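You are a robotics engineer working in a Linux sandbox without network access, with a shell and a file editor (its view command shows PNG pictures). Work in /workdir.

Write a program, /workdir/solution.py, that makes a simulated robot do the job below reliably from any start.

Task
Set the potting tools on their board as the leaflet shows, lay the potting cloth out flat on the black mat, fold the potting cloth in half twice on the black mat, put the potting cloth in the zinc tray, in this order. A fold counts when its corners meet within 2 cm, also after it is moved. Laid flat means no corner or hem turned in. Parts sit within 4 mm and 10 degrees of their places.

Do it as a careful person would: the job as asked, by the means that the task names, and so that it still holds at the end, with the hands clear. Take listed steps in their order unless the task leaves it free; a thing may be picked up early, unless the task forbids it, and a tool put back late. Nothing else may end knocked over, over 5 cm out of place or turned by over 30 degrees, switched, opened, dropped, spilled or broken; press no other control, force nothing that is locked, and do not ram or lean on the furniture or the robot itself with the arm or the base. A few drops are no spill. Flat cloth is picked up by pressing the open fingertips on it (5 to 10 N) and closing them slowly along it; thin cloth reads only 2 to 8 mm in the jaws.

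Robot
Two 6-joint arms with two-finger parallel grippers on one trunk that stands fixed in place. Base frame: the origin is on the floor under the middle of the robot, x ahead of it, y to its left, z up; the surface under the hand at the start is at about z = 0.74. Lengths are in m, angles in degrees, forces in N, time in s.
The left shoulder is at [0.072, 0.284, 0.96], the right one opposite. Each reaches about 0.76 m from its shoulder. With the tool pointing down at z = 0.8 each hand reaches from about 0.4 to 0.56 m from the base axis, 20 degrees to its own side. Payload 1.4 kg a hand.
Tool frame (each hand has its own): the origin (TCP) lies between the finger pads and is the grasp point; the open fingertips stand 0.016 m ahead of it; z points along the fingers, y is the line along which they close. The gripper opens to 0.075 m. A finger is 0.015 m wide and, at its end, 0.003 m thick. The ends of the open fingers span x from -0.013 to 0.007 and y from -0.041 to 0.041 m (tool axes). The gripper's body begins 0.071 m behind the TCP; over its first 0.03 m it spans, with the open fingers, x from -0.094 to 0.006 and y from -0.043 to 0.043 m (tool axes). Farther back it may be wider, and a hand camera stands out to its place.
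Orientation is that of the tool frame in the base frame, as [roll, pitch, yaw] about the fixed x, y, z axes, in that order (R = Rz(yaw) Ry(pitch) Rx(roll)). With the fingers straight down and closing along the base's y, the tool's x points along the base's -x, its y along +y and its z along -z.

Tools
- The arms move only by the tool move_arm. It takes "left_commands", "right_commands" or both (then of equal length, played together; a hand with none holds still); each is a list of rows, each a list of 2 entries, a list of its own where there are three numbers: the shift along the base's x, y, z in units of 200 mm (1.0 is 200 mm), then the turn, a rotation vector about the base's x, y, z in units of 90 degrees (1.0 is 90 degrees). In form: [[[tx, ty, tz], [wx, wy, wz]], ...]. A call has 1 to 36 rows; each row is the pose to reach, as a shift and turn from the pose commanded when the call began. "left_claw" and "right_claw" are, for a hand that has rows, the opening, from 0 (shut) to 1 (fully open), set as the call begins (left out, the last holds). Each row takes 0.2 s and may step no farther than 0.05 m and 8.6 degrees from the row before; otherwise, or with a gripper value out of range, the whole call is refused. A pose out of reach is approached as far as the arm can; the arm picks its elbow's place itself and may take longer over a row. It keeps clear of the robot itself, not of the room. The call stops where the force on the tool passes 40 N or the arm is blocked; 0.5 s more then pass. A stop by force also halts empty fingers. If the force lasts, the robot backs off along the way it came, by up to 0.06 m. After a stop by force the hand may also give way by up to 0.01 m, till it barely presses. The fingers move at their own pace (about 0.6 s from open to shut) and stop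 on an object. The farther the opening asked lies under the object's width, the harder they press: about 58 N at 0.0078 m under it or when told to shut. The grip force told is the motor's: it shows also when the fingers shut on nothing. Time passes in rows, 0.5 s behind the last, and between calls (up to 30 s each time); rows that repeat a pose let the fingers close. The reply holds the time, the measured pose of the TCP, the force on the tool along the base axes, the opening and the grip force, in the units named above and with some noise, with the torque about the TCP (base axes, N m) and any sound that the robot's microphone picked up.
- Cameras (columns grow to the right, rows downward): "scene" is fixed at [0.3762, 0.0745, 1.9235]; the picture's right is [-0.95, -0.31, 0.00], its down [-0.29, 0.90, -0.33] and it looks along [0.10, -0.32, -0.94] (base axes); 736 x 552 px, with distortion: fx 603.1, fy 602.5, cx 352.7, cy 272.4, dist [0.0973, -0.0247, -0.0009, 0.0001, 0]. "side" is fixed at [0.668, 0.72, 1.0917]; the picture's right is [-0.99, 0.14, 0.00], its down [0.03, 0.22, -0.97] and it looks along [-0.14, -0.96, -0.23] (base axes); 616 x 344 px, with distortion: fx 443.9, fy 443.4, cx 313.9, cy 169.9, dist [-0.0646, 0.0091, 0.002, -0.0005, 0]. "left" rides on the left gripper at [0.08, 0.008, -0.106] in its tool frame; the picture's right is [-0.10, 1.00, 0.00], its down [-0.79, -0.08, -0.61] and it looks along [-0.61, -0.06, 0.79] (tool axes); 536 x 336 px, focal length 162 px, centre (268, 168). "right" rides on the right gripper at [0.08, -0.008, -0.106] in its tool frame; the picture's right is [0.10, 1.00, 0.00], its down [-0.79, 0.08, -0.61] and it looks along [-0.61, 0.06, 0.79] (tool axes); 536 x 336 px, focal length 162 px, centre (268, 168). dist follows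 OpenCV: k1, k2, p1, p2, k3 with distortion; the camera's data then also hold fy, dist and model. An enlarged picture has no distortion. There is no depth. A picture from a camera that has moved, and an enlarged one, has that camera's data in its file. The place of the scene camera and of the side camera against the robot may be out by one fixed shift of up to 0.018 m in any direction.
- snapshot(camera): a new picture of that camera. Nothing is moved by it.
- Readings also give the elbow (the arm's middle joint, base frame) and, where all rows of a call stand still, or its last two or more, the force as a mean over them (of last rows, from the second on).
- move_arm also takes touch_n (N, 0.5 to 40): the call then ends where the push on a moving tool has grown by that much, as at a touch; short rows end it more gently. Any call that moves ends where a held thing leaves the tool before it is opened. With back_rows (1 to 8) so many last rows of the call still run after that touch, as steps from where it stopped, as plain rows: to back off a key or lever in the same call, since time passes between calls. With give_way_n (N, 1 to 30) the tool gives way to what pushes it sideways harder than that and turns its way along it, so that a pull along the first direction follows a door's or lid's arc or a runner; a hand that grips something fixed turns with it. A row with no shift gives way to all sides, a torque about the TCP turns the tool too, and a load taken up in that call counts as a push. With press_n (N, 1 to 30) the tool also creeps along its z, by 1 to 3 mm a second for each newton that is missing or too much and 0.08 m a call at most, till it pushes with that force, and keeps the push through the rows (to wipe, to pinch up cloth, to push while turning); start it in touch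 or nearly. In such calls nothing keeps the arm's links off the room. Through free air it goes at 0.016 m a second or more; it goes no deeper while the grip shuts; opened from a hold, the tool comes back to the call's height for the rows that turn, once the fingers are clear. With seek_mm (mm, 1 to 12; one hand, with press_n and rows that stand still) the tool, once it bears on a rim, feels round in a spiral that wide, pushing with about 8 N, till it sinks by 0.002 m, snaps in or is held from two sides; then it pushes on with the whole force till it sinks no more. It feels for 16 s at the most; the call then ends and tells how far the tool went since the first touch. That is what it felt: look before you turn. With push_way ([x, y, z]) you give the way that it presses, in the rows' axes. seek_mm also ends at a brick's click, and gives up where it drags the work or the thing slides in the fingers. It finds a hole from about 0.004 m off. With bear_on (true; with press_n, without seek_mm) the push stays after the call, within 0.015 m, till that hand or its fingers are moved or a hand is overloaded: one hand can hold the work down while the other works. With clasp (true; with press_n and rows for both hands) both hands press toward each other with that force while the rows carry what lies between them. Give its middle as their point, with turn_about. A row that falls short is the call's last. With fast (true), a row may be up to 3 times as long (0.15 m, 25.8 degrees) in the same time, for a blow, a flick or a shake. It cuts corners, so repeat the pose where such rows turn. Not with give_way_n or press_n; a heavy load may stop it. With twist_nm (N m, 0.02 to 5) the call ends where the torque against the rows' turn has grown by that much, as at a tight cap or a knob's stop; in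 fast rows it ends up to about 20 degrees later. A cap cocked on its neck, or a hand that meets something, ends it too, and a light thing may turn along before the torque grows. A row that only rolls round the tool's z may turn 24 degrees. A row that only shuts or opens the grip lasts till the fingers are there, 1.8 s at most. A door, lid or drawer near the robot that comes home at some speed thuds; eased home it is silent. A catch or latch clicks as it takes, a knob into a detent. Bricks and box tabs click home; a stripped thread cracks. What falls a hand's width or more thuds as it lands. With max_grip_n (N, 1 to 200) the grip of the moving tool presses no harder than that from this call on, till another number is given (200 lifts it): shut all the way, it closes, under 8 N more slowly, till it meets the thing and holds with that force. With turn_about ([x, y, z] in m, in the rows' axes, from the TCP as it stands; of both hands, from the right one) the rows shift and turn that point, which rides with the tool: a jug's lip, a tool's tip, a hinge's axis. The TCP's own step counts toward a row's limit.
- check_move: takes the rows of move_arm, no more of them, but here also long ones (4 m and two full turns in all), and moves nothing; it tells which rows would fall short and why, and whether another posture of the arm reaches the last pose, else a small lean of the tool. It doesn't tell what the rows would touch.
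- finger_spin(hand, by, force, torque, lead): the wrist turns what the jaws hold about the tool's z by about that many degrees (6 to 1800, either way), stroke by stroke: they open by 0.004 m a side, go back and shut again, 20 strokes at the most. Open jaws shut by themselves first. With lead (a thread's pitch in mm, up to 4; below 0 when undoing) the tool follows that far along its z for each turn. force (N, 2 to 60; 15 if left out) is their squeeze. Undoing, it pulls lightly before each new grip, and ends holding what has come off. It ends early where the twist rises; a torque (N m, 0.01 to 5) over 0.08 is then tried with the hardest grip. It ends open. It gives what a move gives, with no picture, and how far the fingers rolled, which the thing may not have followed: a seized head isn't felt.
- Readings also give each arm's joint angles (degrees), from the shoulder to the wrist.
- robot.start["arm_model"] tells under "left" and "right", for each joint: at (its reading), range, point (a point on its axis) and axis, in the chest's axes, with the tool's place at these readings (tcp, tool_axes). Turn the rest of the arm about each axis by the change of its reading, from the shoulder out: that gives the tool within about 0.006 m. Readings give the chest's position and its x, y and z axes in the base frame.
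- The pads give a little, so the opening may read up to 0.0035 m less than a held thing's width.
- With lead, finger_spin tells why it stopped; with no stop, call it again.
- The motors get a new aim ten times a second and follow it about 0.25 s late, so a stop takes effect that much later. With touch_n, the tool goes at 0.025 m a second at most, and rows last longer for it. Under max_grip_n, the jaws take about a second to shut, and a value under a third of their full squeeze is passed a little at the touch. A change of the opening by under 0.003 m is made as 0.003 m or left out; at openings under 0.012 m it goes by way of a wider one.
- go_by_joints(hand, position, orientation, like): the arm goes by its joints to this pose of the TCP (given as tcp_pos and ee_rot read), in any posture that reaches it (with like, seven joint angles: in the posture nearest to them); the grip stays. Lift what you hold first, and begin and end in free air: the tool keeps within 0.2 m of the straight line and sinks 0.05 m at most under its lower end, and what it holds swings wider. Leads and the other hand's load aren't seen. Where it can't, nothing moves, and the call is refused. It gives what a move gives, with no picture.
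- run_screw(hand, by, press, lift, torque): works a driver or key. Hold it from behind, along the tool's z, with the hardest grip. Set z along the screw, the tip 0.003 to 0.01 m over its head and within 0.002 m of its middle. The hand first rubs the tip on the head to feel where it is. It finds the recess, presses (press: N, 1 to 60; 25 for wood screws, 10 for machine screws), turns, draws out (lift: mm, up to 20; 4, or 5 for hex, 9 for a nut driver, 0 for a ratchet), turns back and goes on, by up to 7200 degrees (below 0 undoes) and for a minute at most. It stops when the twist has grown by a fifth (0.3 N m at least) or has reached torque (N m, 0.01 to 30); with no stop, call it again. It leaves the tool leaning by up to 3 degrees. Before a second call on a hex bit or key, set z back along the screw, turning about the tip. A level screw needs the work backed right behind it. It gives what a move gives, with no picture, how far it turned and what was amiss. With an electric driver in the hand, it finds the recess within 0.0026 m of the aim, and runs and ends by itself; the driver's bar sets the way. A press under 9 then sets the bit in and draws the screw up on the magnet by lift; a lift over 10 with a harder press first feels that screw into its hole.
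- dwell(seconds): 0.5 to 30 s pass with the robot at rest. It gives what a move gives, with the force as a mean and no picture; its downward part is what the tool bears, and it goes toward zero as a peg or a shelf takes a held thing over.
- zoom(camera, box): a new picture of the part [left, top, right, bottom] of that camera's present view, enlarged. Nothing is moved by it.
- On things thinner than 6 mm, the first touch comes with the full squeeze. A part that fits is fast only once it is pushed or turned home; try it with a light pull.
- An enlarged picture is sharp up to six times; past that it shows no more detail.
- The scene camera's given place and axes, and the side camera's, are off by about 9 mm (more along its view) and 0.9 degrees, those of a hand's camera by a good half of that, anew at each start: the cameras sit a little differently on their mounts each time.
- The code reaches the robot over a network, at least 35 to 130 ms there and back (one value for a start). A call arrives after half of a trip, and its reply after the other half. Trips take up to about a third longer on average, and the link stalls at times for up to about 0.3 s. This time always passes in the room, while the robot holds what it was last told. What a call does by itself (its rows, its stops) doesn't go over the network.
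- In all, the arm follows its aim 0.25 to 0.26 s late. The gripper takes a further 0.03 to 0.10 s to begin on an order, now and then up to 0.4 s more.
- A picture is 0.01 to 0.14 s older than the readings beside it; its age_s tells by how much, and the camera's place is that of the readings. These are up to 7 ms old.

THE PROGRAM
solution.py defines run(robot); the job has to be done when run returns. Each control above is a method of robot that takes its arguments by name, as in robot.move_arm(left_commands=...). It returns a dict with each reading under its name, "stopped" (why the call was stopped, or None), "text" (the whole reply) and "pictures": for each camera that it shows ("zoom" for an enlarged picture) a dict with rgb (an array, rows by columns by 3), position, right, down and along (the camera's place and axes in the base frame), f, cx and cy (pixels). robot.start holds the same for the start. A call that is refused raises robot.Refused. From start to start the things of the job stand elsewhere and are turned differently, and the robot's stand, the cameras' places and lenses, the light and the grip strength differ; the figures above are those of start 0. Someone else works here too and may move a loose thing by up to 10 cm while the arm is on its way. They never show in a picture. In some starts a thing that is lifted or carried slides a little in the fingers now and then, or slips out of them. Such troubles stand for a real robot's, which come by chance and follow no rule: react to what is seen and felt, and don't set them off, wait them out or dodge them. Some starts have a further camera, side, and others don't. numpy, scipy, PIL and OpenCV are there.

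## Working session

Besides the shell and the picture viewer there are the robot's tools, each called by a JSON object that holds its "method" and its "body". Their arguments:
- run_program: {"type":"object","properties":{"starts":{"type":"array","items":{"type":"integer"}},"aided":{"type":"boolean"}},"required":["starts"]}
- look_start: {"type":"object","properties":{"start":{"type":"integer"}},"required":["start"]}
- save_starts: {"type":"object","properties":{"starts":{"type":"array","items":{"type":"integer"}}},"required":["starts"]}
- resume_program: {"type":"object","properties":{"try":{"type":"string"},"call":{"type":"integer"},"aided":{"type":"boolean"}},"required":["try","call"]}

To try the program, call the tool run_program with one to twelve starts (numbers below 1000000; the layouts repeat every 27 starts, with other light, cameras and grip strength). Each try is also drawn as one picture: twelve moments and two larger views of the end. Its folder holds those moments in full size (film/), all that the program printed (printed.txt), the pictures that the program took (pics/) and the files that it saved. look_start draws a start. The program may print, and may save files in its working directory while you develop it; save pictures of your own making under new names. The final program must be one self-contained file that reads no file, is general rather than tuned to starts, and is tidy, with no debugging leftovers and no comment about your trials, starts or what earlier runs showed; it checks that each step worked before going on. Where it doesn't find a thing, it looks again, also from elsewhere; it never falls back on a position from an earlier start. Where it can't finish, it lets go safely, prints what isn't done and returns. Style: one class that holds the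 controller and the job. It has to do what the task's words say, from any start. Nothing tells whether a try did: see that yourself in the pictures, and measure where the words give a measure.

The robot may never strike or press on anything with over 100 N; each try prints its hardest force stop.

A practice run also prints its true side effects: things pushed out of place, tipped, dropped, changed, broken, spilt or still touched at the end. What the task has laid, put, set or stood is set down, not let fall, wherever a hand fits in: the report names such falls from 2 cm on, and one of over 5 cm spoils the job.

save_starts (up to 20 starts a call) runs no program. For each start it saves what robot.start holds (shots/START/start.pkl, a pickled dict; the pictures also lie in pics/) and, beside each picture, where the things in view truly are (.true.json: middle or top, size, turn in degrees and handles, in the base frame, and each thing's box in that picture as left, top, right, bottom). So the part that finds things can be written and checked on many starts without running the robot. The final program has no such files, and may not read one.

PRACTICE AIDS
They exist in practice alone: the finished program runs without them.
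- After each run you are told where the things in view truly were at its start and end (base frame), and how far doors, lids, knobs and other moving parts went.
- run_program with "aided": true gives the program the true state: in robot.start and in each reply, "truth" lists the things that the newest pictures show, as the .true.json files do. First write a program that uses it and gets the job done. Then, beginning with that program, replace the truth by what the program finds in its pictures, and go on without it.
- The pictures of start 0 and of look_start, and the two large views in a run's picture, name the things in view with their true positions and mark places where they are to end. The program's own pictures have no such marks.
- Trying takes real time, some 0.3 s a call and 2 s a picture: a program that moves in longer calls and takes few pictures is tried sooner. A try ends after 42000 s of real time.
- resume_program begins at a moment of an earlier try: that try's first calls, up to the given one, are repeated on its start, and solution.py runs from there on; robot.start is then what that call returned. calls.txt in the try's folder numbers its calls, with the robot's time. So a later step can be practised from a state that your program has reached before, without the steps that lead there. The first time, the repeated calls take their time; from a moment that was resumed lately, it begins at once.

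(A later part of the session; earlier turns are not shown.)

```bash
cd /workdir && cat src/b_vision.py src/c_body.py src/d_space.py
```

```text
# ---------------------------------------------------------------- colours and outlines

TABLE_GREEN = np.array([105.0, 128.0, 110.0])
# Ranges of log(red / green), log(blue / green) and log(green), with the softness of the first two.
COLOURS = {
    "table": ((-0.32, -0.09), (-0.30, -0.04), (3.6, 9.0), 0.06),
    "mat": ((-0.05, 0.13), (-0.06, 0.16), (3.3, 4.72), 0.05),
    "zinc": ((-0.04, 0.12), (-0.08, 0.12), (4.55, 9.0), 0.05),
    "white": ((-0.07, 0.14), (-0.15, 0.10), (5.05, 9.0), 0.05),
    "pale": ((-0.10, 0.18), (-0.22, 0.12), (4.6, 9.0), 0.06),
    "grey": ((-0.10, 0.18), (-0.22, 0.14), (3.7, 9.0), 0.06),
    "wood": ((0.17, 0.48), (-0.45, -0.09), (3.6, 5.15), 0.06),
    "red": ((0.65, 2.2), (-0.42, 0.20), (2.6, 5.1), 0.15),
    "orange": ((0.40, 1.3), (-2.2, -0.55), (3.0, 9.0), 0.15),
    "yellow": ((-0.10, 0.36), (-2.5, -0.55), (3.6, 9.0), 0.12),
    "green": ((-2.0, -0.33), (-1.6, -0.28), (2.8, 9.0), 0.1),
    "blue": ((-1.4, -0.25), (0.25, 1.1), (3.2, 9.0), 0.15),
    "purple": ((0.22, 0.9), (0.42, 1.4), (3.0, 9.0), 0.15),
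    "tan": ((0.11, 0.42), (-0.75, -0.24), (3.0, 9.0), 0.06),
    "black": ((-0.18, 0.25), (-0.25, 0.25), (0.0, 4.3), 0.1),
    "cloth": ((0.03, 0.55), (-0.55, -0.10), (3.7, 9.0), 0.05),
}


def colour_gain(rgb):
    """Per-channel gain that brings the table's green to its usual value, or None where too little table shows."""
    f = cv2.blur(rgb.astype(np.float32), (3, 3))
    red, green, blue = f.transpose(2, 0, 1)
    table = (green > 1.1 * red) & (green > 1.03 * blue) & (green > 50) & (blue > 0.72 * green) & (red > 0.65 * green)
    return TABLE_GREEN / np.median(f[table], 0) if table.mean() > 0.01 else None


def develop(cam, gain):
    """Adds the balanced picture and its logarithmic colour coordinates to a camera."""
    raw = cv2.GaussianBlur(cam.rgb.astype(np.float32), (0, 0), 0.6)
    burnt = np.clip((raw.max(2, keepdims=True) - 235) / 20, 0, 1) * (raw.min(2, keepdims=True) > 225)
    cam.image = (raw * (gain * (1 - burnt) + gain.mean() * burnt)).astype(np.float32)
    logs = np.log(cam.image + 8)
    cam.tones = np.dstack([logs[..., 0] - logs[..., 1], logs[..., 2] - logs[..., 1], logs[..., 1]])
    cam.maps = {}
    return cam


def likeness(cam, colour):
    """How much each pixel has this colour (0 to 1); several colours may be joined by '+'."""
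    if colour not in cam.maps:
        if "+" in colour:
            cam.maps[colour] = np.max([likeness(cam, c) for c in colour.split("+")], 0)
        else:
            *ranges, soft = COLOURS[colour]
            inside = [np.minimum(cam.tones[..., i] - low, high - cam.tones[..., i]) / s
                      for i, ((low, high), s) in enumerate(zip(ranges, (soft, soft, 0.25)))]
            cam.maps[colour] = np.clip(np.min(inside, 0) + 0.5, 0, 1).astype(np.float32)
    return cam.maps[colour]


def box_outline(middle, half, step, corner=0.0015):
    """Points on a level rectangle's sides with their outward normals."""
    points, normals = [], []
    for axis, sign in itertools.product((0, 1), (1, -1)):
        reach = half[1 - axis] - corner
        along = np.linspace(-reach, reach, max(2, int(2 * reach / step) + 1))
        p, n = np.zeros((len(along), 3)), np.zeros((len(along), 3))
        p[:, axis], p[:, 1 - axis], n[:, axis] = sign * half[axis], along, sign
        points.append(p + [middle[0], middle[1], 0])
        normals.append(n)
    return np.concatenate(points), np.concatenate(normals)


def box_grid(middle, half, step, z=0.0):
    xs, ys = (np.linspace(m - h, m + h, max(1, round(2 * h / step) + 1)) if h else [m] for m, h in zip(middle, half))
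    return lift_to(np.array(list(itertools.product(xs, ys))), z)


def edge(points, normals, inside, outside=None, tangents=None):
    """A stretch of outline in a thing's own frame, with the colours on its two sides."""
    tangents = np.cross(UP, normals) if tangents is None else tangents
    return NS(points=points, normals=normals, tangents=tangents, inside=inside, outside=outside)


def stands_out(inside, outside, inner, outer):
    """How well an outline shows, by its colour's likeness and by the picture's values on its two sides."""
    step = np.linalg.norm((inner - outer) / (inner + outer + 60), axis=-1)
    return inside * (1 - 0.4 * outside) * 1.2 * step / (step + 0.025)


def trace(cam, T, edges, reach, hidden=None):
    """Looks for each outline point within reach pixels across the outline; gives model points, pixels and normals."""
    found, tried = [], 0
    offsets = np.arange(-reach - 3, reach + 3.01, 0.5)
    for e in edges:
        P = apply(T, e.points)
        u = project(cam, P)
        usable = in_view(cam, u, 3) & ((P - cam.T[:3, 3]) @ cam.T[:3, 2] > 0.02)
        if hidden is not None:
            usable &= sample(hidden, u[None])[0] == 0
        if not usable.any():
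            continue
        P, u = P[usable], u[usable]
        tried += len(P)
        t = project(cam, P + 5e-4 * e.tangents[usable] @ T[:3, :3].T) - u
        m = np.stack([t[:, 1], -t[:, 0]], 1) / (np.linalg.norm(t, axis=1, keepdims=True) + 1e-9)
        m *= np.where(((project(cam, P + 5e-4 * e.normals[usable] @ T[:3, :3].T) - u) * m).sum(1) < 0, -1, 1)[:, None]
        line = u[:, None] + offsets[None, :, None] * m[:, None]

        def sides(colour):
            mean = ndimage.uniform_filter1d(sample(likeness(cam, colour), line), 4, axis=1)
            return mean[:, 2:-9], mean[:, 10:-1]

        profile = sample(cam.image, line)
        before, after = sides(e.inside)
        if e.outside:
            score = np.minimum(before - after, sides(e.outside)[1] * 1.3)
        else:
            score = stands_out(before, after, profile[:, 2:-9], profile[:, 9:-2])
        score = score * in_view(cam, line[:, 6:-5]) * (1 - 0.25 * np.abs(offsets[6:-5]) / (reach + 3))
        slope = np.linalg.norm(profile[:, 2:] - profile[:, :-2], axis=2)
        rows = np.arange(len(P))[:, None]
        near = np.clip(score.argmax(1)[:, None] + 5 + np.arange(-4, 5), 1, slope.shape[1] - 2)
        peak = near[rows[:, 0], (slope[rows, near] * np.hanning(15)[3:-3]).argmax(1)]
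        a, b, c = slope[rows, peak[:, None] + [-1, 0, 1]].T
        offset = offsets[peak + 1] + 0.5 * np.clip(0.5 * (a - c) / np.minimum(a - 2 * b + c, -1e-6), -1, 1)
        good = score.max(1) > 0.35
        found.append((e.points[usable][good], (u + offset[:, None] * m)[good], m[good]))
    if not found:
        return NS(points=np.zeros((0, 3)), pixels=np.zeros((0, 2)), normals=np.zeros((0, 2)), tried=0)
    points, pixels, normals = (np.concatenate(x) for x in zip(*found))
    return NS(points=points, pixels=pixels, normals=normals, tried=tried)


def fit_outlines(views, spread, reaches, start=None, tolerance=1.0):
    """Fits parameters with a normal prior of this spread; views(v) lists (camera, pose, edges, hidden) to be matched."""
    spread = np.asarray(spread, float)
    v = np.zeros(len(spread)) if start is None else np.asarray(start, float) / spread
    for reach in reaches:
        traces = [trace(cam, T, edges() if callable(edges) else edges, reach, hidden)
                  for cam, T, edges, hidden in views(v * spread)]
        scale = max(reach / 4, 0.5 * tolerance)

        def misses(w):
            return np.concatenate([((project(cam, apply(T, t.points)) - t.pixels) * t.normals).sum(1)
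                                   for (cam, T, _, _), t in zip(views(w * spread), traces)])

        for _ in range(4):
            miss = misses(v)
            J = np.stack([(misses(v + 1e-3 * d) - miss) / 1e-3 for d in np.eye(len(v))], 1)
            weight = 1 / (1 + (miss / scale) ** 2) / (3 * scale) ** 2
            information = (J.T * weight) @ J + np.eye(len(v))
            v = v - np.linalg.solve(information, (J.T * weight) @ miss + v)
    good = np.abs(misses(v)) < tolerance
    return NS(v=v * spread, good=int(good.sum()), share=good.sum() / max(1, sum(t.tried for t in traces)),
              covariance=np.linalg.inv(information) * np.outer(spread, spread))


def nudged(T, v):
    """A pose turned about its own origin by v[:3] and shifted by v[3:], both along the outer axes."""
    return pose(turn(v[:3]) @ T[:3, :3], T[:3, 3] + v[3:6])


def slid(T, v):
    return nudged(T, np.array([0, 0, v[2], v[0], v[1], 0]))


def pattern_scores(cam, pattern, poses):
    """How well a pattern of (points, colour, weight) shows at each of the poses (n x 4 x 4)."""
    total = np.zeros(len(poses))
    for points, colour, weight in pattern:
        image = likeness(cam, colour)
        for i in range(0, len(poses), 8000):
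            T = poses[i:i + 8000]
            P = points @ T[:, :3, :3].transpose(0, 2, 1) + T[:, None, :3, 3]
            total[i:i + 8000] += weight * sample(image, project(cam, P)).mean(1)
    return total


def level_poses(places, yaws, base=None):
    """Every place with every heading, as n x 4 x 4 poses; base turns the thing first."""
    R = Rotation.from_rotvec(np.outer(yaws, UP)).as_matrix()
    T = np.tile(np.eye(4), (len(places), len(yaws), 1, 1))
    T[..., :3, :3] = R if base is None else R @ base
    T[..., :3, 3] = np.asarray(places)[:, None]
    return T.reshape(-1, 4, 4)


def best_match(cam, pattern, poses, step, yaw_step, keep=6):
    """The pose where a pattern shows best, refined round the best candidates, and its score."""
    scores = pattern_scores(cam, pattern, poses)
    best = poses[np.argsort(-scores)[:keep]]
    for _ in range(3):
        step, yaw_step = step / 2, yaw_step / 2
        moves = [np.array(m) * [step, step, yaw_step] for m in itertools.product((0, -1, 1), repeat=3)]
        trials = np.array([[slid(T, m) for m in moves] for T in best])
        scores = pattern_scores(cam, pattern, trials.reshape(-1, 4, 4)).reshape(len(best), -1)
        best = trials[np.arange(len(best)), scores.argmax(1)]
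    return best[scores.max(1).argmax()], float(scores.max())


def places_of_colour(cam, colour, z, step, beside=None):
    """Grid places on the level z, over the table's part of the room, where the colour shows, if need be beside another."""
    grid, image = box_grid((0.45, 0.0), (0.5, 1.05), step, z), likeness(cam, colour)
    if beside:
        image = image * (cv2.blur(likeness(cam, beside), (19, 19)) > 0.3)
    return grid[sample(image, project(cam, grid)[None])[0] > 0.4]


# ---------------------------------------------------------------- mat, board, tray and leaflet

TABLE_Z, MAT_Z, TRAY_Z, BOARD_Z = 0.74, 0.742, 0.7445, 0.7608
MAT_HALF = np.array([0.225, 0.225])
TRAY_HALF, TRAY_RIM = np.array([0.16, 0.145]), 0.012
BOARD_HALF, BOARD_THICK = np.array([0.092, 0.175]), 0.02
TAGS = {"white": 0.01, "purple": -0.03, "blue": -0.07, "yellow": -0.11, "red": -0.15}
TAG_X, TAG_HALF = 0.0415, np.array([0.032, 0.008])

MAT_EDGES = [edge(*box_outline((0, 0), MAT_HALF, 0.008), "mat", "table")]
TAG_EDGES = [edge(*box_outline((TAG_X, y), TAG_HALF, 0.003), colour, "wood") for colour, y in TAGS.items()]
MAT_PATTERN = [(box_outline((0, 0), MAT_HALF - 0.02, 0.03)[0], "mat", 1.0),
               (box_outline((0, 0), MAT_HALF - 0.02, 0.03)[0], "table", -2.0),
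               (box_outline((0, 0), MAT_HALF + 0.02, 0.03)[0], "table", 1.5)]
BOARD_PATTERN = [(box_grid((TAG_X, y), (0.024, 0), 0.016), colour, 0.16) for colour, y in TAGS.items()] + [
    (box_outline((0, 0), BOARD_HALF - 0.008, 0.03)[0], "wood", 0.6),
    (box_outline((0, 0), BOARD_HALF + 0.014, 0.03)[0], "table+mat", 0.5)]
TRAY_PATTERN = [(box_outline((0, 0), TRAY_HALF - 0.012, 0.025)[0], "zinc", 1.0),
                (box_outline((0, 0), TRAY_HALF - 0.012, 0.025)[0], "table", -1.0),
                (box_outline((0, 0), TRAY_HALF + 0.012, 0.025)[0], "zinc", -0.5),
                (box_outline((0, 0), TRAY_HALF + 0.012, 0.025)[0], "table+mat", 1.0)]


def board_edges(cam, board):
    """The tags, and those of the board's top edges that this camera sees against the table."""
    points, normals = box_outline((0, 0), BOARD_HALF, 0.004)
    far = ((apply(inverse(board), cam.T[:3, 3]) - points) * normals).sum(1) < 0
    return TAG_EDGES + [edge(points[far], normals[far], "wood", "table+mat")]


def find_mat(cam):
    places = box_grid((0.45, 0.0), (0.24, 0.51), 0.03, MAT_Z)
    return best_match(cam, MAT_PATTERN, level_poses(places, np.radians(np.arange(0, 90, 7.5))), 0.03, 0.13)


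def find_board(cam):
    """The board is sought with one of its tags on that tag's colour."""
    poses = [level_poses(places_of_colour(cam, colour, BOARD_Z, 0.01, beside), np.radians(np.arange(0, 360, 6)))
             @ pose(p=[-TAG_X, -TAGS[colour], 0]) for colour, beside in (("blue", None), ("purple", None), ("red", None), ("white", "wood"))]
    poses = np.concatenate(poses)
    return best_match(cam, BOARD_PATTERN, poses, 0.012, 0.1, 12) if len(poses) else (None, 0.0)


def find_tray(cam):
    places = box_grid((0.45, 0.0), (0.39, 0.9), 0.02, TRAY_Z + 0.008)
    T, score = best_match(cam, TRAY_PATTERN, level_poses(places, np.radians(np.arange(0, 180, 9))), 0.02, 0.16, 12)
    return shifted(T, [0, 0, -0.008]), score


# ---------------------------------------------------------------- the robot's own shape and errors

PLATFORM = (np.array([0.04, 0.0, 0.83]), np.array([0.12, 0.43, 0.032]))
PARKED = np.radians([-100, -5, 105, 70, 90, 0])
ROW_UNITS, ROW_LIMITS = np.array([0.2, math.pi / 2]), np.array([0.0495, 0.148])
FULL_GAP, TIP = 0.075, 0.016
FINGERTIP = np.array([0.0, 0.0, TIP])
# Sections of a finger: height along the tool's z, x of its back edge, and thickness.
FINGER = ((0.016, -0.005, 0.003), (0.008, -0.012, 0.005), (0.0, -0.018, 0.008), (-0.009, -0.028, 0.011),
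          (-0.019, -0.042, 0.015), (-0.03, -0.066, 0.018), (-0.047, -0.096, 0.024))


def nominal_mount(hand):
    s = SIDE[hand]
    along, right = unit([-0.6085, -0.0595 * s, 0.7913]), unit([-0.0973 * s, 0.9953, 0.0])
    return pose(np.array([right, np.cross(along, right), along]).T, [0.0792, 0.008 * s - 0.0007, -0.106])


MOUNT = {h: nominal_mount(h) for h in HANDS}
HAND_LENS = {"f": np.array([162.0, 162.0]), "c": np.array([267.5, 167.5]), "dist": np.zeros(5)}
# Spreads of an arm's errors: joint zeros, backlash, sag of joints 2 to 5, its foot, and its camera's turn and shift.
ERROR_SPREAD = np.concatenate([np.radians([2.0] * 6), np.radians([0.1, 0.1, 0.1, 0.25, 0.25, 0.4]),
                               np.radians([2.0, 2.0, 5.0, 4.0]), [0.012, 0.012, 0.008], np.radians([0.6] * 3), [0.004] * 3])
FRICTION_BAND = np.radians([0.35, 1.3, 0.85, 0.55, 0.62, 0.58])


def joint_errors(errors, q, sense):
    """True less read joint angles; sense is the way each joint last moved."""
    pitch = q[..., 1] + q[..., 2] + q[..., 3]
    hand = 0.14 * np.sin(pitch)
    fore = hand + FOREARM * np.sin(q[..., 1] + q[..., 2] - FOREARM_SET)
    zero = np.zeros_like(hand)
    levers = np.stack([zero, fore + UPPER_ARM * np.sin(q[..., 1]) - 0.35, fore - 0.25, hand, 0.07 * np.cos(q[..., 4]), zero], -1)
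    return errors[:6] + errors[6:12] * sense + np.r_[0, errors[12:16], 0] * levers


def true_pose(hand, errors, q, sense):
    return shifted(tool_pose(hand, q + joint_errors(errors, q, sense)), errors[16:19])


def true_mount(hand, errors):
    return nudged(MOUNT[hand], errors[19:25])


# The corners of the open fingertips that a hand's camera sees farthest out.
TIP_CORNERS = np.array([[0.0062, s * (FULL_GAP / 2 + 0.0015), TIP - 0.0006] for s in (-1, 1)])


def fingertip_pixels(hand, pictures):
    """Where the open fingertips show in a hand's camera: they alone stay dark in all of its pictures."""
    brightest, found = np.max([p.rgb for p in pictures], 0).mean(2).astype(np.float32), []
    for x, y in project(NS(T=MOUNT[hand], **HAND_LENS), TIP_CORNERS).astype(int) - 20:
        patch = cv2.resize(brightest[y:y + 48, x:x + 40], None, fx=5, fy=5, interpolation=cv2.INTER_CUBIC)
        dark = np.percentile(patch[-60:], 15)
        labels = ndimage.label(ndimage.binary_opening(patch < dark + 22, iterations=3))[0]
        core = labels == 1 + np.bincount(labels[-5], minlength=2)[1:].argmax()
        light = np.maximum(ndimage.grey_dilation(ndimage.grey_opening(patch, 15), 17), dark + 44)
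        rows, columns = np.nonzero(ndimage.binary_dilation(core, iterations=5) & (patch < (dark + light) / 2))
        top = (columns[rows < rows.min() + 5].mean(), rows.min()) if len(rows) else (0, 0)
        found.append(np.add(top, 0.5) / 5 - 0.5 + [x, y])
    return np.array(found)


def friction_load(q):
    """The shoulder's friction grows with the arm's reach; factors on FRICTION_BAND."""
    reach = UPPER_ARM * math.sin(q[1]) + 0.5 * FOREARM * math.sin(q[1] + q[2] - FOREARM_SET)
    return np.array([1, 0.3 + 2.5 * abs(reach), 1, 1, 1, 1])


def box_corners(middle, half):
    return np.asarray(middle) + np.array(list(itertools.product((-1, 1), repeat=3))) * half


def paint_hull(mask, cam, points):
    """Paints the convex hull of the points that lie in front of the camera."""
    points = points[(points - cam.T[:3, 3]) @ cam.T[:3, 2] > 0.008]
    if len(points) > 2:
        pixels = np.clip(project(cam, points), -4000, 4000)
        cv2.fillConvexPoly(mask, cv2.convexHull(np.round(pixels).astype(np.int32)), 1)


def hand_blocks(gap):
    """Convex pieces that hold a gripper with this opening, as corner points in its tool frame."""
    fingers = [np.array([[x, s * (gap / 2 + y), z] for z, xs, thick in ((TIP, (-0.013, 0.007), 0.003), (-0.075, (-0.1, 0.007), 0.03))
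                         for x in xs for y in (0, thick)]) for s in (1, -1)]
    return fingers + [box_corners([-0.044, 0, -0.087], [0.052, 0.06, 0.018]), box_corners([-0.044, 0, -0.14], [0.04, 0.04, 0.04])]


def cover(cam, mask):
    """Blanks every colour where the mask is set."""
    cam.covered = mask > 0
    cam.tones[cam.covered] = (5.0, 5.0, 0.0)
    cam.maps = {}
    return cam


STIFFNESS = np.array([80.0, 80.0, 80.0, 20.0, 10.0, 10.0])


def give(hand, q):
    """How far the motors' aims, and the commanded fingertips, must lead for each newton that those push straight down."""
    tips = np.array([apply(tool_pose(hand, q + d), FINGERTIP) for d in np.vstack([np.zeros(6), 1e-4 * np.eye(6)])])
    J = (tips[1:] - tips[0]) / 1e-4
    lead = -J @ UP / STIFFNESS
    return lead, J.T @ lead


# ---------------------------------------------------------------- free space

def solid(T, half, radius=0.0):
    """A box with this pose and half size, grown sideways by a radius; with no width it is a cylinder."""
    return NS(T=T, half=np.asarray(half, float), radius=radius)


def distance_to(s, points):
    d = np.abs((points - s.T[:3, 3]) @ s.T[:3, :3]) - s.half
    x, y, z = d[..., 0], d[..., 1], d[..., 2]
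    side = np.hypot(np.maximum(x, 0), np.maximum(y, 0)) + np.minimum(np.maximum(x, y), 0) - s.radius
    return np.hypot(np.maximum(side, 0), np.maximum(z, 0)) + np.minimum(np.maximum(side, z), 0)


def hand_balls(gap):
    """Balls (x, y, z, radius) that fill out a gripper with this opening, its wrist and its camera, in the tool frame."""
    balls = []
    for s, (z, back, thick) in itertools.product((1, -1), FINGER):
        r = thick / 2
        xs = np.linspace(back + r, 0.007 - r, math.ceil((0.007 - back) / max(0.012, thick)) + 1)
        balls += [(x, s * (gap / 2 + r), z - r * (z > 0.01), r) for x in xs]
    balls += [(x, y, -0.073, 0.014) for x in np.linspace(-0.083, -0.005, 4) for y in np.linspace(-0.033, 0.033, 4)]
    balls += [(-0.044, 0, z, 0.033) for z in (-0.1, -0.13)] + [(-0.088, 0, -0.1, 0.02), (*WRIST_IN_TOOL, 0.052)]
    return np.array(balls + [(x, 0, -0.12, 0.013) for x in (0.0, 0.025, 0.05, 0.07)] + [(0.093, 0, -0.117, 0.024)])


def arm_balls(hand, q):
    """Centres (... x n x 3) and radii of balls along the upper arm, the forearm and the wrist link."""
    joints = arm_joints(hand, q)
    centres = [joints[..., i, :] * (1 - s) + joints[..., i + 1, :] * s
               for i, s in ((0, 0.4), (0, 0.7), (1, 0), (1, 0.2), (1, 0.4), (1, 0.6), (1, 0.8), (2, 0), (2, 0.5))]
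    return np.stack(centres, -2), np.array([0.04, 0.04, 0.055, 0.055, 0.05, 0.045, 0.045, 0.045, 0.045])


def placed(T, points):
    """The points under each of the poses (m x n x 3)."""
    return points @ np.swapaxes(T[..., :3, :3], -1, -2) + T[..., None, :3, 3]


def least_distance(solids, centres, radii):
    """For each of m sets of balls, the least distance to any of the solids."""
    least = np.full(len(centres), 0.2)
    middle = centres.mean(1)
    size = np.linalg.norm(centres - middle[:, None], axis=2).max(1) + radii.max()
    for s in solids:
        near = distance_to(s, middle) - size < least
        if near.any():
            least[near] = np.minimum(least[near], (distance_to(s, centres[near]) - radii).min(1))
    return least


# Tool axes for an arm that points along x: every roll, with leans outward and to either side.
STANCES = np.array([turn([side, 0, 0]) @ hand_axes(yaw, lean, 0.0) for yaw in np.radians(np.arange(-112, 113, 14))
                    for lean in np.radians(np.arange(-24, 101, 8)) for side in np.radians([-22, 0, 22])])
NEAR_TURNS = np.array([turn([side, 0, 0]) @ turn([0, lean, 0]) for lean in np.radians(np.arange(-48, 49, 6))
                       for side in np.radians([-12, 0, 12])])


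def tip_poses(R, points):
    """Tool poses with these axes that put the fingertips at the points."""
    T = np.tile(np.eye(4), (len(R), 1, 1))
    T[:, :3, :3], T[:, :3, 3] = R, points - R @ FINGERTIP
    return T


def waypoints(corners, spacing):
    """The polylines of one or two hands (hands x corners x 3) cut up in step, and each cut's place among the corners."""
    corners = np.asarray(corners, float)
    parts, places = [], []
    for i in range(corners.shape[1] - 1):
        count = math.ceil(np.linalg.norm(corners[:, i + 1] - corners[:, i], axis=1).max() / spacing + 1e-6)
        s = (np.arange(count) + 1) / count
        parts.append(corners[:, i, None] * (1 - s[:, None]) + corners[:, i + 1, None] * s[:, None])
        places.append(i + s)
    return np.concatenate(parts, 1), np.concatenate(places)


def arms_crossing(places):
    """A rough cost for hands at these places (n x 2 for each) that stand in the way of each other's arm."""
    cost = 0.0
    for h in HANDS:
        arm, other = places[h] - SHOULDER[h][:2], places[OTHER[h]] - SHOULDER[h][:2]
        aside = SIDE[h] * (arm[:, 1] * other[:, 0] - arm[:, 0] * other[:, 1]) / np.linalg.norm(arm, axis=1)
        cost = cost + 25 * np.maximum(0.15 - aside, 0) * ((arm * (other - arm)).sum(1) < 0)
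    return cost
```

```bash
cd /workdir && cat src/g_arms.py src/h_plan.py
```

```text
class PottingJob:
    """Drives the two arms through the whole job."""

    def __init__(self, robot):
        self.robot = robot
        self.reading = robot.start
        self.errors = {h: np.zeros(len(ERROR_SPREAD)) for h in HANDS}
        self.band = {h: FRICTION_BAND.copy() for h in HANDS}
        self.aim = {h: self.motor_angles(h) for h in HANDS}
        self.sense = {h: np.zeros(6) for h in HANDS}
        self.aim_lost = dict.fromkeys(HANDS, True)
        self.lags = {h: [] for h in HANDS}
        self.gains = {name: colour_gain(p["rgb"]) for name, p in robot.start["pictures"].items()}
        self.scene, self.scene_pose = camera_of(robot.start["pictures"]["scene"]), None
        self.mat = self.board = self.tray = None
        self.backdrop = self.mat_tone = None
        self.dev_things = {}

    # ------------------------------------------------------------ moving

    def motor_angles(self, hand):
        return solve_arm(hand, read_pose(self.reading, hand))[0]

    def where(self, hand):
        return true_pose(hand, self.errors[hand], self.motor_angles(hand), self.sense[hand])

    def gap(self, hand):
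        return self.reading[hand + "_finger_gap"]

    def angles_for(self, hand, T):
        """Motor angles that put the tool at these true poses, backlash aside, and their slack."""
        q, slack = solve_arm(hand, pose(p=-self.errors[hand][16:19]) @ T)
        q = q - joint_errors(self.errors[hand], q, 0.0)
        return q, np.minimum(slack + 0.07 * (slack > 0), np.minimum(q - JOINT_LOW, JOINT_HIGH - q).min(-1))

    def aims_along(self, hand, path):
        """Motor aims that lead each joint along a path through its friction band and backlash."""
        anchor, sense = self.motor_angles(hand), self.sense[hand].copy()
        play = self.errors[hand][6:12]
        lag = self.aim[hand] - anchor
        anchor = anchor + play * sense
        aims, senses = [], []
        for q in path:
            moving = np.abs(q - anchor) > 0.0015
            way = np.sign(q - anchor)
            band = self.band[hand] * friction_load(q)
            stuck = np.clip(lag * way, band, 1.6 * band) if len(path) == 1 else band
            lag, sense, anchor = np.where(moving, way * stuck, lag), np.where(moving, way, sense), np.where(moving, q, anchor)
            aims.append(np.clip(anchor - play * sense + lag, JOINT_LOW, JOINT_HIGH))
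            senses.append(sense)
        return aims, senses

    def regain_aim(self, hand):
        """Aims the motors where they stand: a stop or a pressing move leaves their aim unknown."""
        self.aim[hand], self.aim_lost[hand] = self.motor_angles(hand), False
        try:
            self.reading = self.robot.go_by_joints(hand=hand, position=self.reading[hand + "_tcp_pos"], like=self.reading[hand + "_joint angles"],
                                                   orientation=self.reading[hand + "_ee_rot"])
        except self.robot.Refused:
            self.aim_lost[hand] = True

    def next_rows(self, goals, stretch):
        """Takes as many motor aims off the list as make one call; gives the rows and the last aims."""
        last = {h: self.aim[h] for h in goals[0]}
        origins = {h: tool_pose(h, q) for h, q in last.items()}
        rows, before = {h: [] for h in last}, {h: np.zeros((2, 3)) for h in last}
        for _ in range(36):
            for parts in itertools.count(1):
                aims = {h: q + (goals[0][h] - q) / parts for h, q in last.items()}
                row = {h: pose_change(origins[h], tool_pose(h, q)) for h, q in aims.items()}
                if all((np.linalg.norm(row[h] - before[h], axis=1) <= stretch * ROW_LIMITS).all() for h in last):
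                    break
            last, before = aims, row
            for h in last:
                rows[h].append((row[h] / ROW_UNITS[:, None]).tolist())
            if parts == 1:
                goals.pop(0)
            if not goals or max(norm(r[1]) for r in row.values()) > 2.4:
                break
        return rows, last

    def play(self, paths, claws=None, still=1, free=False, **options):
        """Runs joint paths of one or both hands together; returns why it was stopped, or None."""
        for h in paths:
            if self.aim_lost[h] and "press_n" not in options:
                self.regain_aim(h)
        plans = {h: self.aims_along(h, p) for h, p in paths.items()}
        goals = [{h: plans[h][0][min(i, len(p) - 1)] for h, p in paths.items()} for i in range(max(map(len, paths.values())) + still)]
        start, stopped = {h: self.motor_angles(h) for h in paths}, None
        while goals and not stopped:
            rows, aims = self.next_rows(goals, 3 if options.get("fast") else 1)
            call = {h + "_commands": r for h, r in rows.items()}
            call.update({h + "_claw": float(np.clip(gap / FULL_GAP, 0, 1)) for h, gap in (claws or {}).items()})
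            self.reading, claws = self.robot.move_arm(**call, **options), None
            self.aim.update(aims)
            stopped = self.reading["stopped"]
        for h in paths:
            q, sense = self.motor_angles(h), plans[h][1][-1]
            self.aim_lost[h] = bool(stopped or "press_n" in options or self.aim_lost[h])
            moved = np.abs(q - start[h]) > 0.003
            self.sense[h] = np.where(moved, np.sign(q - start[h]) if stopped else sense, self.sense[h])
            if free and not self.aim_lost[h]:
                self.lags[h].append((self.aim[h] - q, ((q - start[h]) * sense > 0.02) * sense * friction_load(q)))
        return stopped

    def line(self, hand, goal, step=0.04, start=None):
        """Joint path of a straight move, one entry for each 0.2 s."""
        start = self.where(hand) if start is None else start
        count = math.ceil(max(norm(goal[:3, 3] - start[:3, 3]) / step, norm(turn_of(inverse(start) @ goal)) / 0.13, 1e-9))
        return list(self.angles_for(hand, np.array([blend(start, goal, (i + 1) / count) for i in range(count)]))[0])

    def swing(self, hand, goal, start=None):
        """Joint path with all joints turning evenly to these motor angles."""
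        start = self.motor_angles(hand) if start is None else start
        poses = [tool_pose(hand, start + (goal - start) * s) for s in np.linspace(0, 1, 9)]
        steps = [inverse(A) @ B for A, B in zip(poses, poses[1:])]
        count = math.ceil(8 * max(max(norm(S[:3, 3]) / 0.045, norm(turn_of(S)) / 0.136) for S in steps) + 1e-9)
        return [start + (goal - start) * (i + 1) / count for i in range(count)]

    def settle(self, hand, goal, within=0.0012, tries=4):
        """Nudges the tool until it rests at a pose; returns the distance left."""
        for _ in range(tries):
            now = self.where(hand)
            if norm(goal[:3, 3] - now[:3, 3]) < within and norm(turn_of(inverse(now) @ goal)) < 0.012:
                break
            if self.play({hand: [self.angles_for(hand, goal)[0]]}):
                break
        return norm(goal[:3, 3] - self.where(hand)[:3, 3])

    def set_jaws(self, hand, gap, rows=3, **options):
        return self.play({hand: [self.motor_angles(hand) + self.errors[hand][6:12] * self.sense[hand]]}, {hand: gap}, rows - 1, **options)

    # ------------------------------------------------------------ looking

    def picture(self, name, box=None):
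        """A developed picture with the camera at its best known pose and the robot blanked out."""
        if box is None:
            cam = camera_of(self.robot.snapshot(camera=name)["pictures"][name])
            if self.gains.get(name) is None:
                self.gains[name] = colour_gain(cam.rgb)
        else:
            cam = camera_of(self.robot.zoom(camera=name, box=[int(round(b)) for b in box])["pictures"]["zoom"])
        if name in HANDS:
            cam.angles, cam.sense = solve_arm(name, cam.T @ inverse(MOUNT[name]))[0], self.sense[name].copy()
            cam.T = true_pose(name, self.errors[name], cam.angles, cam.sense) @ true_mount(name, self.errors[name])
        elif self.scene_pose is not None:
            cam.T = self.scene_pose
        gain = self.gains[name]
        return cover(develop(cam, np.ones(3) if gain is None else gain), self.robot_mask(cam, name))

    def robot_mask(self, cam, name):
        mask = np.zeros(cam.rgb.shape[:2], np.uint8)
        paint_hull(mask, cam, box_corners(*PLATFORM))
        for hand in HANDS:
            T = cam.T @ inverse(true_mount(hand, self.errors[hand])) if hand == name else self.where(hand)
            for block in hand_blocks(self.gap(hand)):
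                paint_hull(mask, cam, apply(T, block))
            if hand != name:
                joints = np.vstack([SHOULDER[hand] - 0.08 * UP, arm_joints(hand, self.motor_angles(hand))])
                for a, b in zip(joints, joints[1:]):
                    paint_hull(mask, cam, np.vstack([box_corners(a, 0.035), box_corners(b, 0.035)]))
        return cv2.dilate(mask, np.ones((5, 5), np.uint8))

    def survey(self):
        """Finds mat, board and tray in the scene camera and fits that camera's pose to them."""
        cam = self.picture("scene")
        mat, board = find_mat(cam)[0], find_board(cam)[0]

        def views(v):
            c, b = moved_camera(cam, nudged(cam.T, v)), slid(board, v[9:])
            return [(c, slid(mat, v[6:9]), MAT_EDGES, None), (c, b, lambda: board_edges(c, b), None)]

        fit = fit_outlines(views, [0.015] * 3 + [0.012] * 3 + [0.02, 0.02, 0.05] * 2, (8, 5, 3, 2))
        self.scene_pose, self.mat, self.board = nudged(cam.T, fit.v), slid(mat, fit.v[6:9]), slid(board, fit.v[9:])
        self.tray = find_tray(moved_camera(cam, self.scene_pose))[0]
        return fit

    def sight_landmarks(self, hand, cam, reaches):
        """Fits the pose of a hand's camera to the mat and the board."""
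        T = true_pose(hand, self.errors[hand], cam.angles, cam.sense) @ true_mount(hand, self.errors[hand])

        def views(v):
            c = moved_camera(cam, nudged(T, v))
            return [(c, self.mat, MAT_EDGES, None), (c, self.board, lambda: board_edges(c, self.board), None)]

        fit = fit_outlines(views, np.repeat([0.06, 0.02], 3), reaches)
        return NS(hand=hand, angles=cam.angles, sense=cam.sense, covariance=fit.covariance, from_mat=inverse(self.mat) @ nudged(T, fit.v))

    def calibration_poses(self, hand, count):
        """Well spread postures, high over the table, from which the hand camera sees the mat's edges."""
        rng = np.random.default_rng(0)
        rim = apply(self.mat, MAT_EDGES[0].points[::6])
        options = []
        for _ in range(1500):
            p = np.r_[self.mat[:2, 3] + rng.uniform(-0.42, 0.42, 2), rng.uniform(0.94, 1.02)]
            out = heading(p - SHOULDER[hand])
            T = pose(hand_axes(out + rng.uniform(-1.6, 1.6), rng.uniform(0, 0.7), out + rng.uniform(-1.2, 1.2)), p)
            q, slack = solve_arm(hand, T)
            if slack < 0.1 or p[0] < 0.27 or SIDE[hand] * p[1] < -0.2 or abs(out) > 1.3 or not self.clear_of_leaflet(p, 0.14):
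                continue
            v = apply(inverse(T @ MOUNT[hand]), rim)
            n = v[:, :2] / np.maximum(v[:, 2:], 1e-3)
            seen = (np.abs(n[:, 0]) < 1.6) & (np.abs(n[:, 1]) < 1.0) & ((n[:, 1] < -0.1) | (np.abs(n[:, 0]) > 0.8))
            options.append((seen.mean(), q))
        options = np.array([q for _, q in sorted(options, key=lambda o: -o[0])[:max(3 * count, len(options) // 2)]])
        chosen, scale = [options[0]], np.array([1.5, 1.5, 1.0, 1.0, 1.5, 0.6])
        while len(chosen) < count:
            chosen.append(options[np.min([np.linalg.norm((options - c) * scale, axis=1) for c in chosen], 0).argmax()])
        route = [min(chosen, key=lambda q: q[0])]
        while len(route) < count:
            route.append(min((q for q in chosen if not any(q is r for r in route)), key=lambda q: np.abs(q - route[-1]).max()))
        return route

    def clear_of_leaflet(self, p, margin):
        return True if self.board is None else (apply(inverse(self.table_frame()), p)[0] < 0.27 - margin + 0.05)

    def table_frame(self):
        """The mat's pose turned so that its x points from the robot toward the back of the table."""
        across = unit(self.board[:2, 3] - self.tray[:2, 3])
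        yaw = heading(self.mat[:, 0])
        yaw += round(wrap(heading(across) - math.pi / 2 - yaw) / (math.pi / 2)) * math.pi / 2
        return flat_pose(*self.mat[:3, 3], yaw)

    def fit_arms(self, sightings, tips):
        """Fits both arms' errors and the place of the surveyed table to the hand cameras' poses and fingertip pixels."""
        size = len(ERROR_SPREAD)
        spread = np.r_[ERROR_SPREAD, ERROR_SPREAD, 0.025, 0.025, 0.02]
        noise = np.diag([0.004 ** 2] * 3 + [0.001 ** 2] * 3)
        whiten = [np.linalg.inv(np.linalg.cholesky(s.covariance + noise)) for s in sightings]

        def misses(w):
            errors, mat = dict(zip(HANDS, (w * spread)[:-3].reshape(2, size))), slid(self.mat, (w * spread)[-3:])
            mounts = {h: true_mount(h, errors[h]) for h in HANDS}
            out = [(project(NS(T=mounts[h], **HAND_LENS), TIP_CORNERS) - tips[h]).ravel() / 0.3 for h in HANDS]
            for s, W in zip(sightings, whiten):
                model = true_pose(s.hand, errors[s.hand], s.angles, s.sense) @ mounts[s.hand]
                out.append(W @ pose_change(mat @ s.from_mat, model)[::-1].ravel())
            return np.concatenate([w] + [miss / (1 + miss @ miss / 40) ** 0.35 for miss in out])

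        start = np.r_[self.errors["left"], self.errors["right"], 0, 0, 0] / spread
        result = optimize.least_squares(misses, start, method="lm", xtol=1e-4, ftol=1e-4)
        v = result.x * spread
        move = slid(self.mat, v[-3:]) @ inverse(self.mat)
        self.errors = dict(zip(HANDS, v[:-3].reshape(2, size)))
        self.scene_pose, self.mat, self.board, self.tray = (move @ T for T in (self.scene_pose, self.mat, self.board, self.tray))
        self.tip_miss = result.fun[len(spread):len(spread) + 8] * 0.3  # DEV
        return np.linalg.norm(result.fun[len(spread) + 8:].reshape(-1, 6), axis=1)

    def learn_friction(self, hand):
        lag, drive = (np.array(x) for x in zip(*self.lags[hand]))
        self.band[hand] = ((lag * drive).sum(0) + FRICTION_BAND) / ((drive ** 2).sum(0) + 1)

    def calibrate(self):
        """Each hand looks at the table from several postures; that gives its arm's errors and the scene camera's."""
        views = {hand: [] for hand in HANDS}
        for hand in HANDS:
            for q in self.calibration_poses(hand, 9):
                self.play({hand: self.swing(hand, q)}, still=4, free=True)
                views[hand].append(self.picture(hand))
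            self.park([hand])
            self.learn_friction(hand)
            self.gains[hand] = np.median([g for g in (colour_gain(cam.rgb) for cam in views[hand]) if g is not None], 0)
            for cam in views[hand]:
                cover(develop(cam, self.gains[hand]), cam.covered)
        tips = {hand: fingertip_pixels(hand, views[hand]) for hand in HANDS}
        for reaches in ((30, 20, 12, 7, 4, 2), (8, 4, 2)):
            sightings = [self.sight_landmarks(hand, cam, reaches) for hand in HANDS for cam in views[hand]]
            misses = self.fit_arms(sightings, tips)
        self.sightings = sightings  # DEV
        return misses

    # ------------------------------------------------------------ keeping clear

    def solids(self, skip=()):
        found = {"platform": [solid(pose(p=PLATFORM[0]), PLATFORM[1])]}
        found["table"] = [solid(pose(p=[0, 0, TABLE_Z - 0.1]), (3, 3, 0.1))]
        found.update(self.furniture())
        return [s for name, parts in found.items() if name not in skip for s in parts]

    def furniture(self):
        F = self.table_frame()
        found = {"board": [solid(shifted(self.board, -UP * 0.02), (*BOARD_HALF, 0.02))],
                 "tray": [solid(self.tray, (*TRAY_HALF, TRAY_RIM))],
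                 "leaflet": [solid(F @ pose(turn([0, 0.55, 0]), [0.38, 0.335, 0.1]), (0.06, 0.25, 0.17))],
                 "wall": [solid(F @ pose(p=[0.97, 0, 0]), (0.5, 3, 3))]}
        found.update(self.dev_things)
        return found

    def clearance(self, hand, T, q, gap, skip=(), load=None):
        """Least distance of an arm, at true tool poses T with angles q, from the things round it and the other arm."""
        balls = hand_balls(gap) if load is None else np.vstack([hand_balls(gap), load])
        centres, solids = placed(T, balls[:, :3]), self.solids(skip)
        links, link_radii = arm_balls(hand, q)
        least = np.minimum(least_distance(solids, centres, balls[:, 3]), least_distance(solids, links, link_radii))
        if OTHER[hand] not in skip:
            other = OTHER[hand]
            theirs = hand_balls(self.gap(other))[::3]
            others, other_radii = arm_balls(other, self.motor_angles(other))
            others = np.vstack([others, apply(self.where(other), theirs[:, :3]), SHOULDER[other], SHOULDER[other] - 0.06 * UP])
            other_radii = np.r_[other_radii, theirs[:, 3] + 0.01, 0.06, 0.06]
            mine, radii = np.concatenate([centres[:, ::3], links], 1), np.r_[balls[::3, 3] + 0.01, link_radii]
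            for centre, radius in zip(others, other_radii):
                least = np.minimum(least, (np.linalg.norm(mine - centre, axis=2) - radii).min(1) - radius)
        foot = solid(pose(p=SHOULDER[hand] - 0.05 * UP), (0, 0, 0.1), 0.055)
        return np.minimum(least, least_distance([foot], centres, balls[:, 3]))

    def pose_quality(self, hand, T, gap, skip=(), load=None):
        """Joint slack and clearance for true tool poses; poses out of reach get no clearance."""
        q, slack = self.angles_for(hand, T)
        room, ok = np.full(len(T), -1.0), slack > 0.02
        if ok.any():
            room[ok] = self.clearance(hand, T[ok], q[ok], gap, skip, load)
        return slack, room

    def way_to(self, hand, goal, gap=0.0, load=None, skip=()):
        """Joint path to these motor angles, by way of a raised posture where the direct way is not clear."""
        start, width = self.motor_angles(hand), max(gap, self.gap(hand))

        def room(route):
            q = np.concatenate([np.linspace(a, b, int(np.abs(b - a).max() / 0.04) + 2) for a, b in zip(route, route[1:])])
            T = np.array([true_pose(hand, self.errors[hand], x, 0.0) for x in q])
            clear = self.clearance(hand, T, q, width, skip, load)
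            from_start, to_goal = (np.linalg.norm(T[:, :3, 3] - T[i, :3, 3], axis=1) for i in (0, -1))
            wanted = np.minimum(0.03, np.minimum(clear[0] - 0.004 + 0.1 * from_start, clear[-1] - 0.004 + 0.1 * to_goal))
            return (clear - wanted).min()

        def raised(q, by):
            return np.clip(q - by * np.array([0, 1.0, 0.2, -0.8, 0, 0]), JOINT_LOW + 0.05, JOINT_HIGH - 0.05)

        def folded(q):
            return np.r_[q[0], PARKED[1:4] - [0.25, 0, 0.25], PARKED[4], q[5]]

        routes = [[start, goal]] + [[start, raised((start + goal) / 2, by), goal] for by in (0.2, 0.45)]
        routes += [[start, raised(start, by), raised(goal, by), goal] for by in (0.2, 0.45)]
        routes += [[start, raised(start, 0.25), folded(start), folded(goal), raised(goal, 0.25), goal]]
        route = next((r for r in routes if room(r) >= 0), None) or max(routes, key=room)
        return [q for a, b in zip(route, route[1:]) for q in self.swing(hand, b, a)]

    def travel(self, hand, T, gap=None, load=None, skip=(), **options):
        """Takes an arm clear of everything to a tool pose, setting its opening on the way."""
        path = self.way_to(hand, self.angles_for(hand, T)[0], gap or 0.0, load, skip)
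        return self.play({hand: path}, None if gap is None else {hand: gap}, free=True, **options)

    def park(self, hands=HANDS):
        """Folds arms out to their sides, clear of the table and of the scene camera's view."""
        hands = [h for h in hands if np.abs(self.motor_angles(h) - PARKED).max() > 0.1]
        if hands:
            self.play({h: self.way_to(h, PARKED) if self.mat is not None else self.swing(h, PARKED) for h in hands}, free=True)

    def arms_apart(self, poses, gap=0.01):
        """Least distance between the two arms at these tool poses (n x 4 x 4 for each)."""
        balls, sets = hand_balls(gap)[::2], []
        for h in HANDS:
            links, radii = arm_balls(h, self.angles_for(h, poses[h])[0])
            sets.append(np.concatenate([placed(poses[h], balls[:, :3]), links], 1))
        radii, (a, b) = np.r_[balls[:, 3] + 0.004, radii], sets
        squares = (a ** 2).sum(2)[:, :, None] + (b ** 2).sum(2)[:, None] - 2 * a @ b.transpose(0, 2, 1)
        return (np.sqrt(np.maximum(squares, 0)) - radii[:, None] - radii).min((1, 2))

    def tip(self, hand):
        return apply(self.where(hand), FINGERTIP)

    def plan_carry(self, hand, points, start, wishes, strict=0.7, gap=0.01):
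        """Tool poses, near the wished axes, that lead the fingertips from a start pose through points; and their cost."""
        last = self.angles_for(hand, start)[0][None]
        body = hand_balls(gap)
        body = body[body[:, 2] < -0.005]
        totals, layers = np.zeros(1), []
        for p, wish in zip(points, wishes):
            T = tip_poses(np.concatenate([wish @ NEAR_TURNS, turn([0, 0, heading(p - SHOULDER[hand])]) @ STANCES]), p)
            q, slack = self.angles_for(hand, T)
            cost = strict * (1 - T[:, :3, 1] @ wish[:, 1]) + 0.7 * (1 - T[:, :3, 2] @ wish[:, 2]) + 3 * np.maximum(0.2 - slack, 0)
            best = np.argsort(cost + 100 * (slack < 0.04))[:min(250, (slack >= 0.04).sum())]
            if not len(best):
                return None, math.inf
            T, q = T[best], q[best]
            room = self.clearance(hand, T, q, gap, skip=("table", OTHER[hand]))
            room = np.minimum(room, (placed(T, body[:, :3])[..., 2] - body[:, 3]).min(1) - MAT_Z + 0.018)
            cost = cost[best] + 60 * np.maximum(0.028 - room, 0) + 50 * (room < 0.008)
            steps = totals + 3 * (((q[:, None] - last) * [1, 1, 1, 1, 1, 0.6]) ** 2).sum(2)
            layers.append((T, steps.argmin(1)))
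            totals, last = steps.min(1) + cost, q
        k, poses = totals.argmin(), []
        for T, back in layers[::-1]:
            poses.insert(0, T[k])
            k = back[k]
        return poses, float(totals.min())

    def follow(self, plans, step=0.03, **options):
        """Leads one or both hands through their poses in step with each other."""
        last, paths = {h: self.where(h) for h in plans}, {h: [] for h in plans}
        for goals in zip(*plans.values()):
            goals = dict(zip(plans, goals))
            count = max(len(self.line(h, goals[h], step, last[h])) for h in plans)
            for h in plans:
                between = [blend(last[h], goals[h], (i + 1) / count) for i in range(count)]
                tips = np.linspace(apply(last[h], FINGERTIP), apply(goals[h], FINGERTIP), count + 1)[1:]
                paths[h] += list(self.angles_for(h, tip_poses(np.array(between)[:, :3, :3], tips))[0])
            last = goals
        return self.play(paths, **{"free": True, **options})

    def plan_routes(self, starts, routes, axes=None, strict=0.7):
        """Plans the fingertips' polylines from start poses; axes are the wished tool axes at their corners."""
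        plans, total = {}, 0.0
        points, at = waypoints([[apply(starts[h], FINGERTIP), *routes[h]] for h in routes], 0.06)
        for h, p in zip(routes, points):
            marks = [pose(R) for R in [starts[h][:3, :3], *(axes[h] if axes else [starts[h][:3, :3]] * len(routes[h]))]]
            wishes = [blend(marks[math.ceil(s) - 1], marks[math.ceil(s)], s - math.ceil(s) + 1)[:3, :3] for s in at]
            plans[h], cost = self.plan_carry(h, p, starts[h], wishes, strict)
            total += cost
        if len(plans) == 2 and total < 50:
            total += 50 * (self.arms_apart({h: np.array(plans[h]) for h in HANDS}).min() < 0.01)
        return plans, total

    def carry(self, routes, axes=None, step=0.03, strict=0.7, **options):
        """Leads the fingertips of one or both hands along polylines; returns False if there is no clear way."""
        plans, cost = self.plan_routes({h: self.where(h) for h in routes}, routes, axes, strict)
        if cost < 50:
            self.follow(plans, step, **options)
        return cost < 50
```

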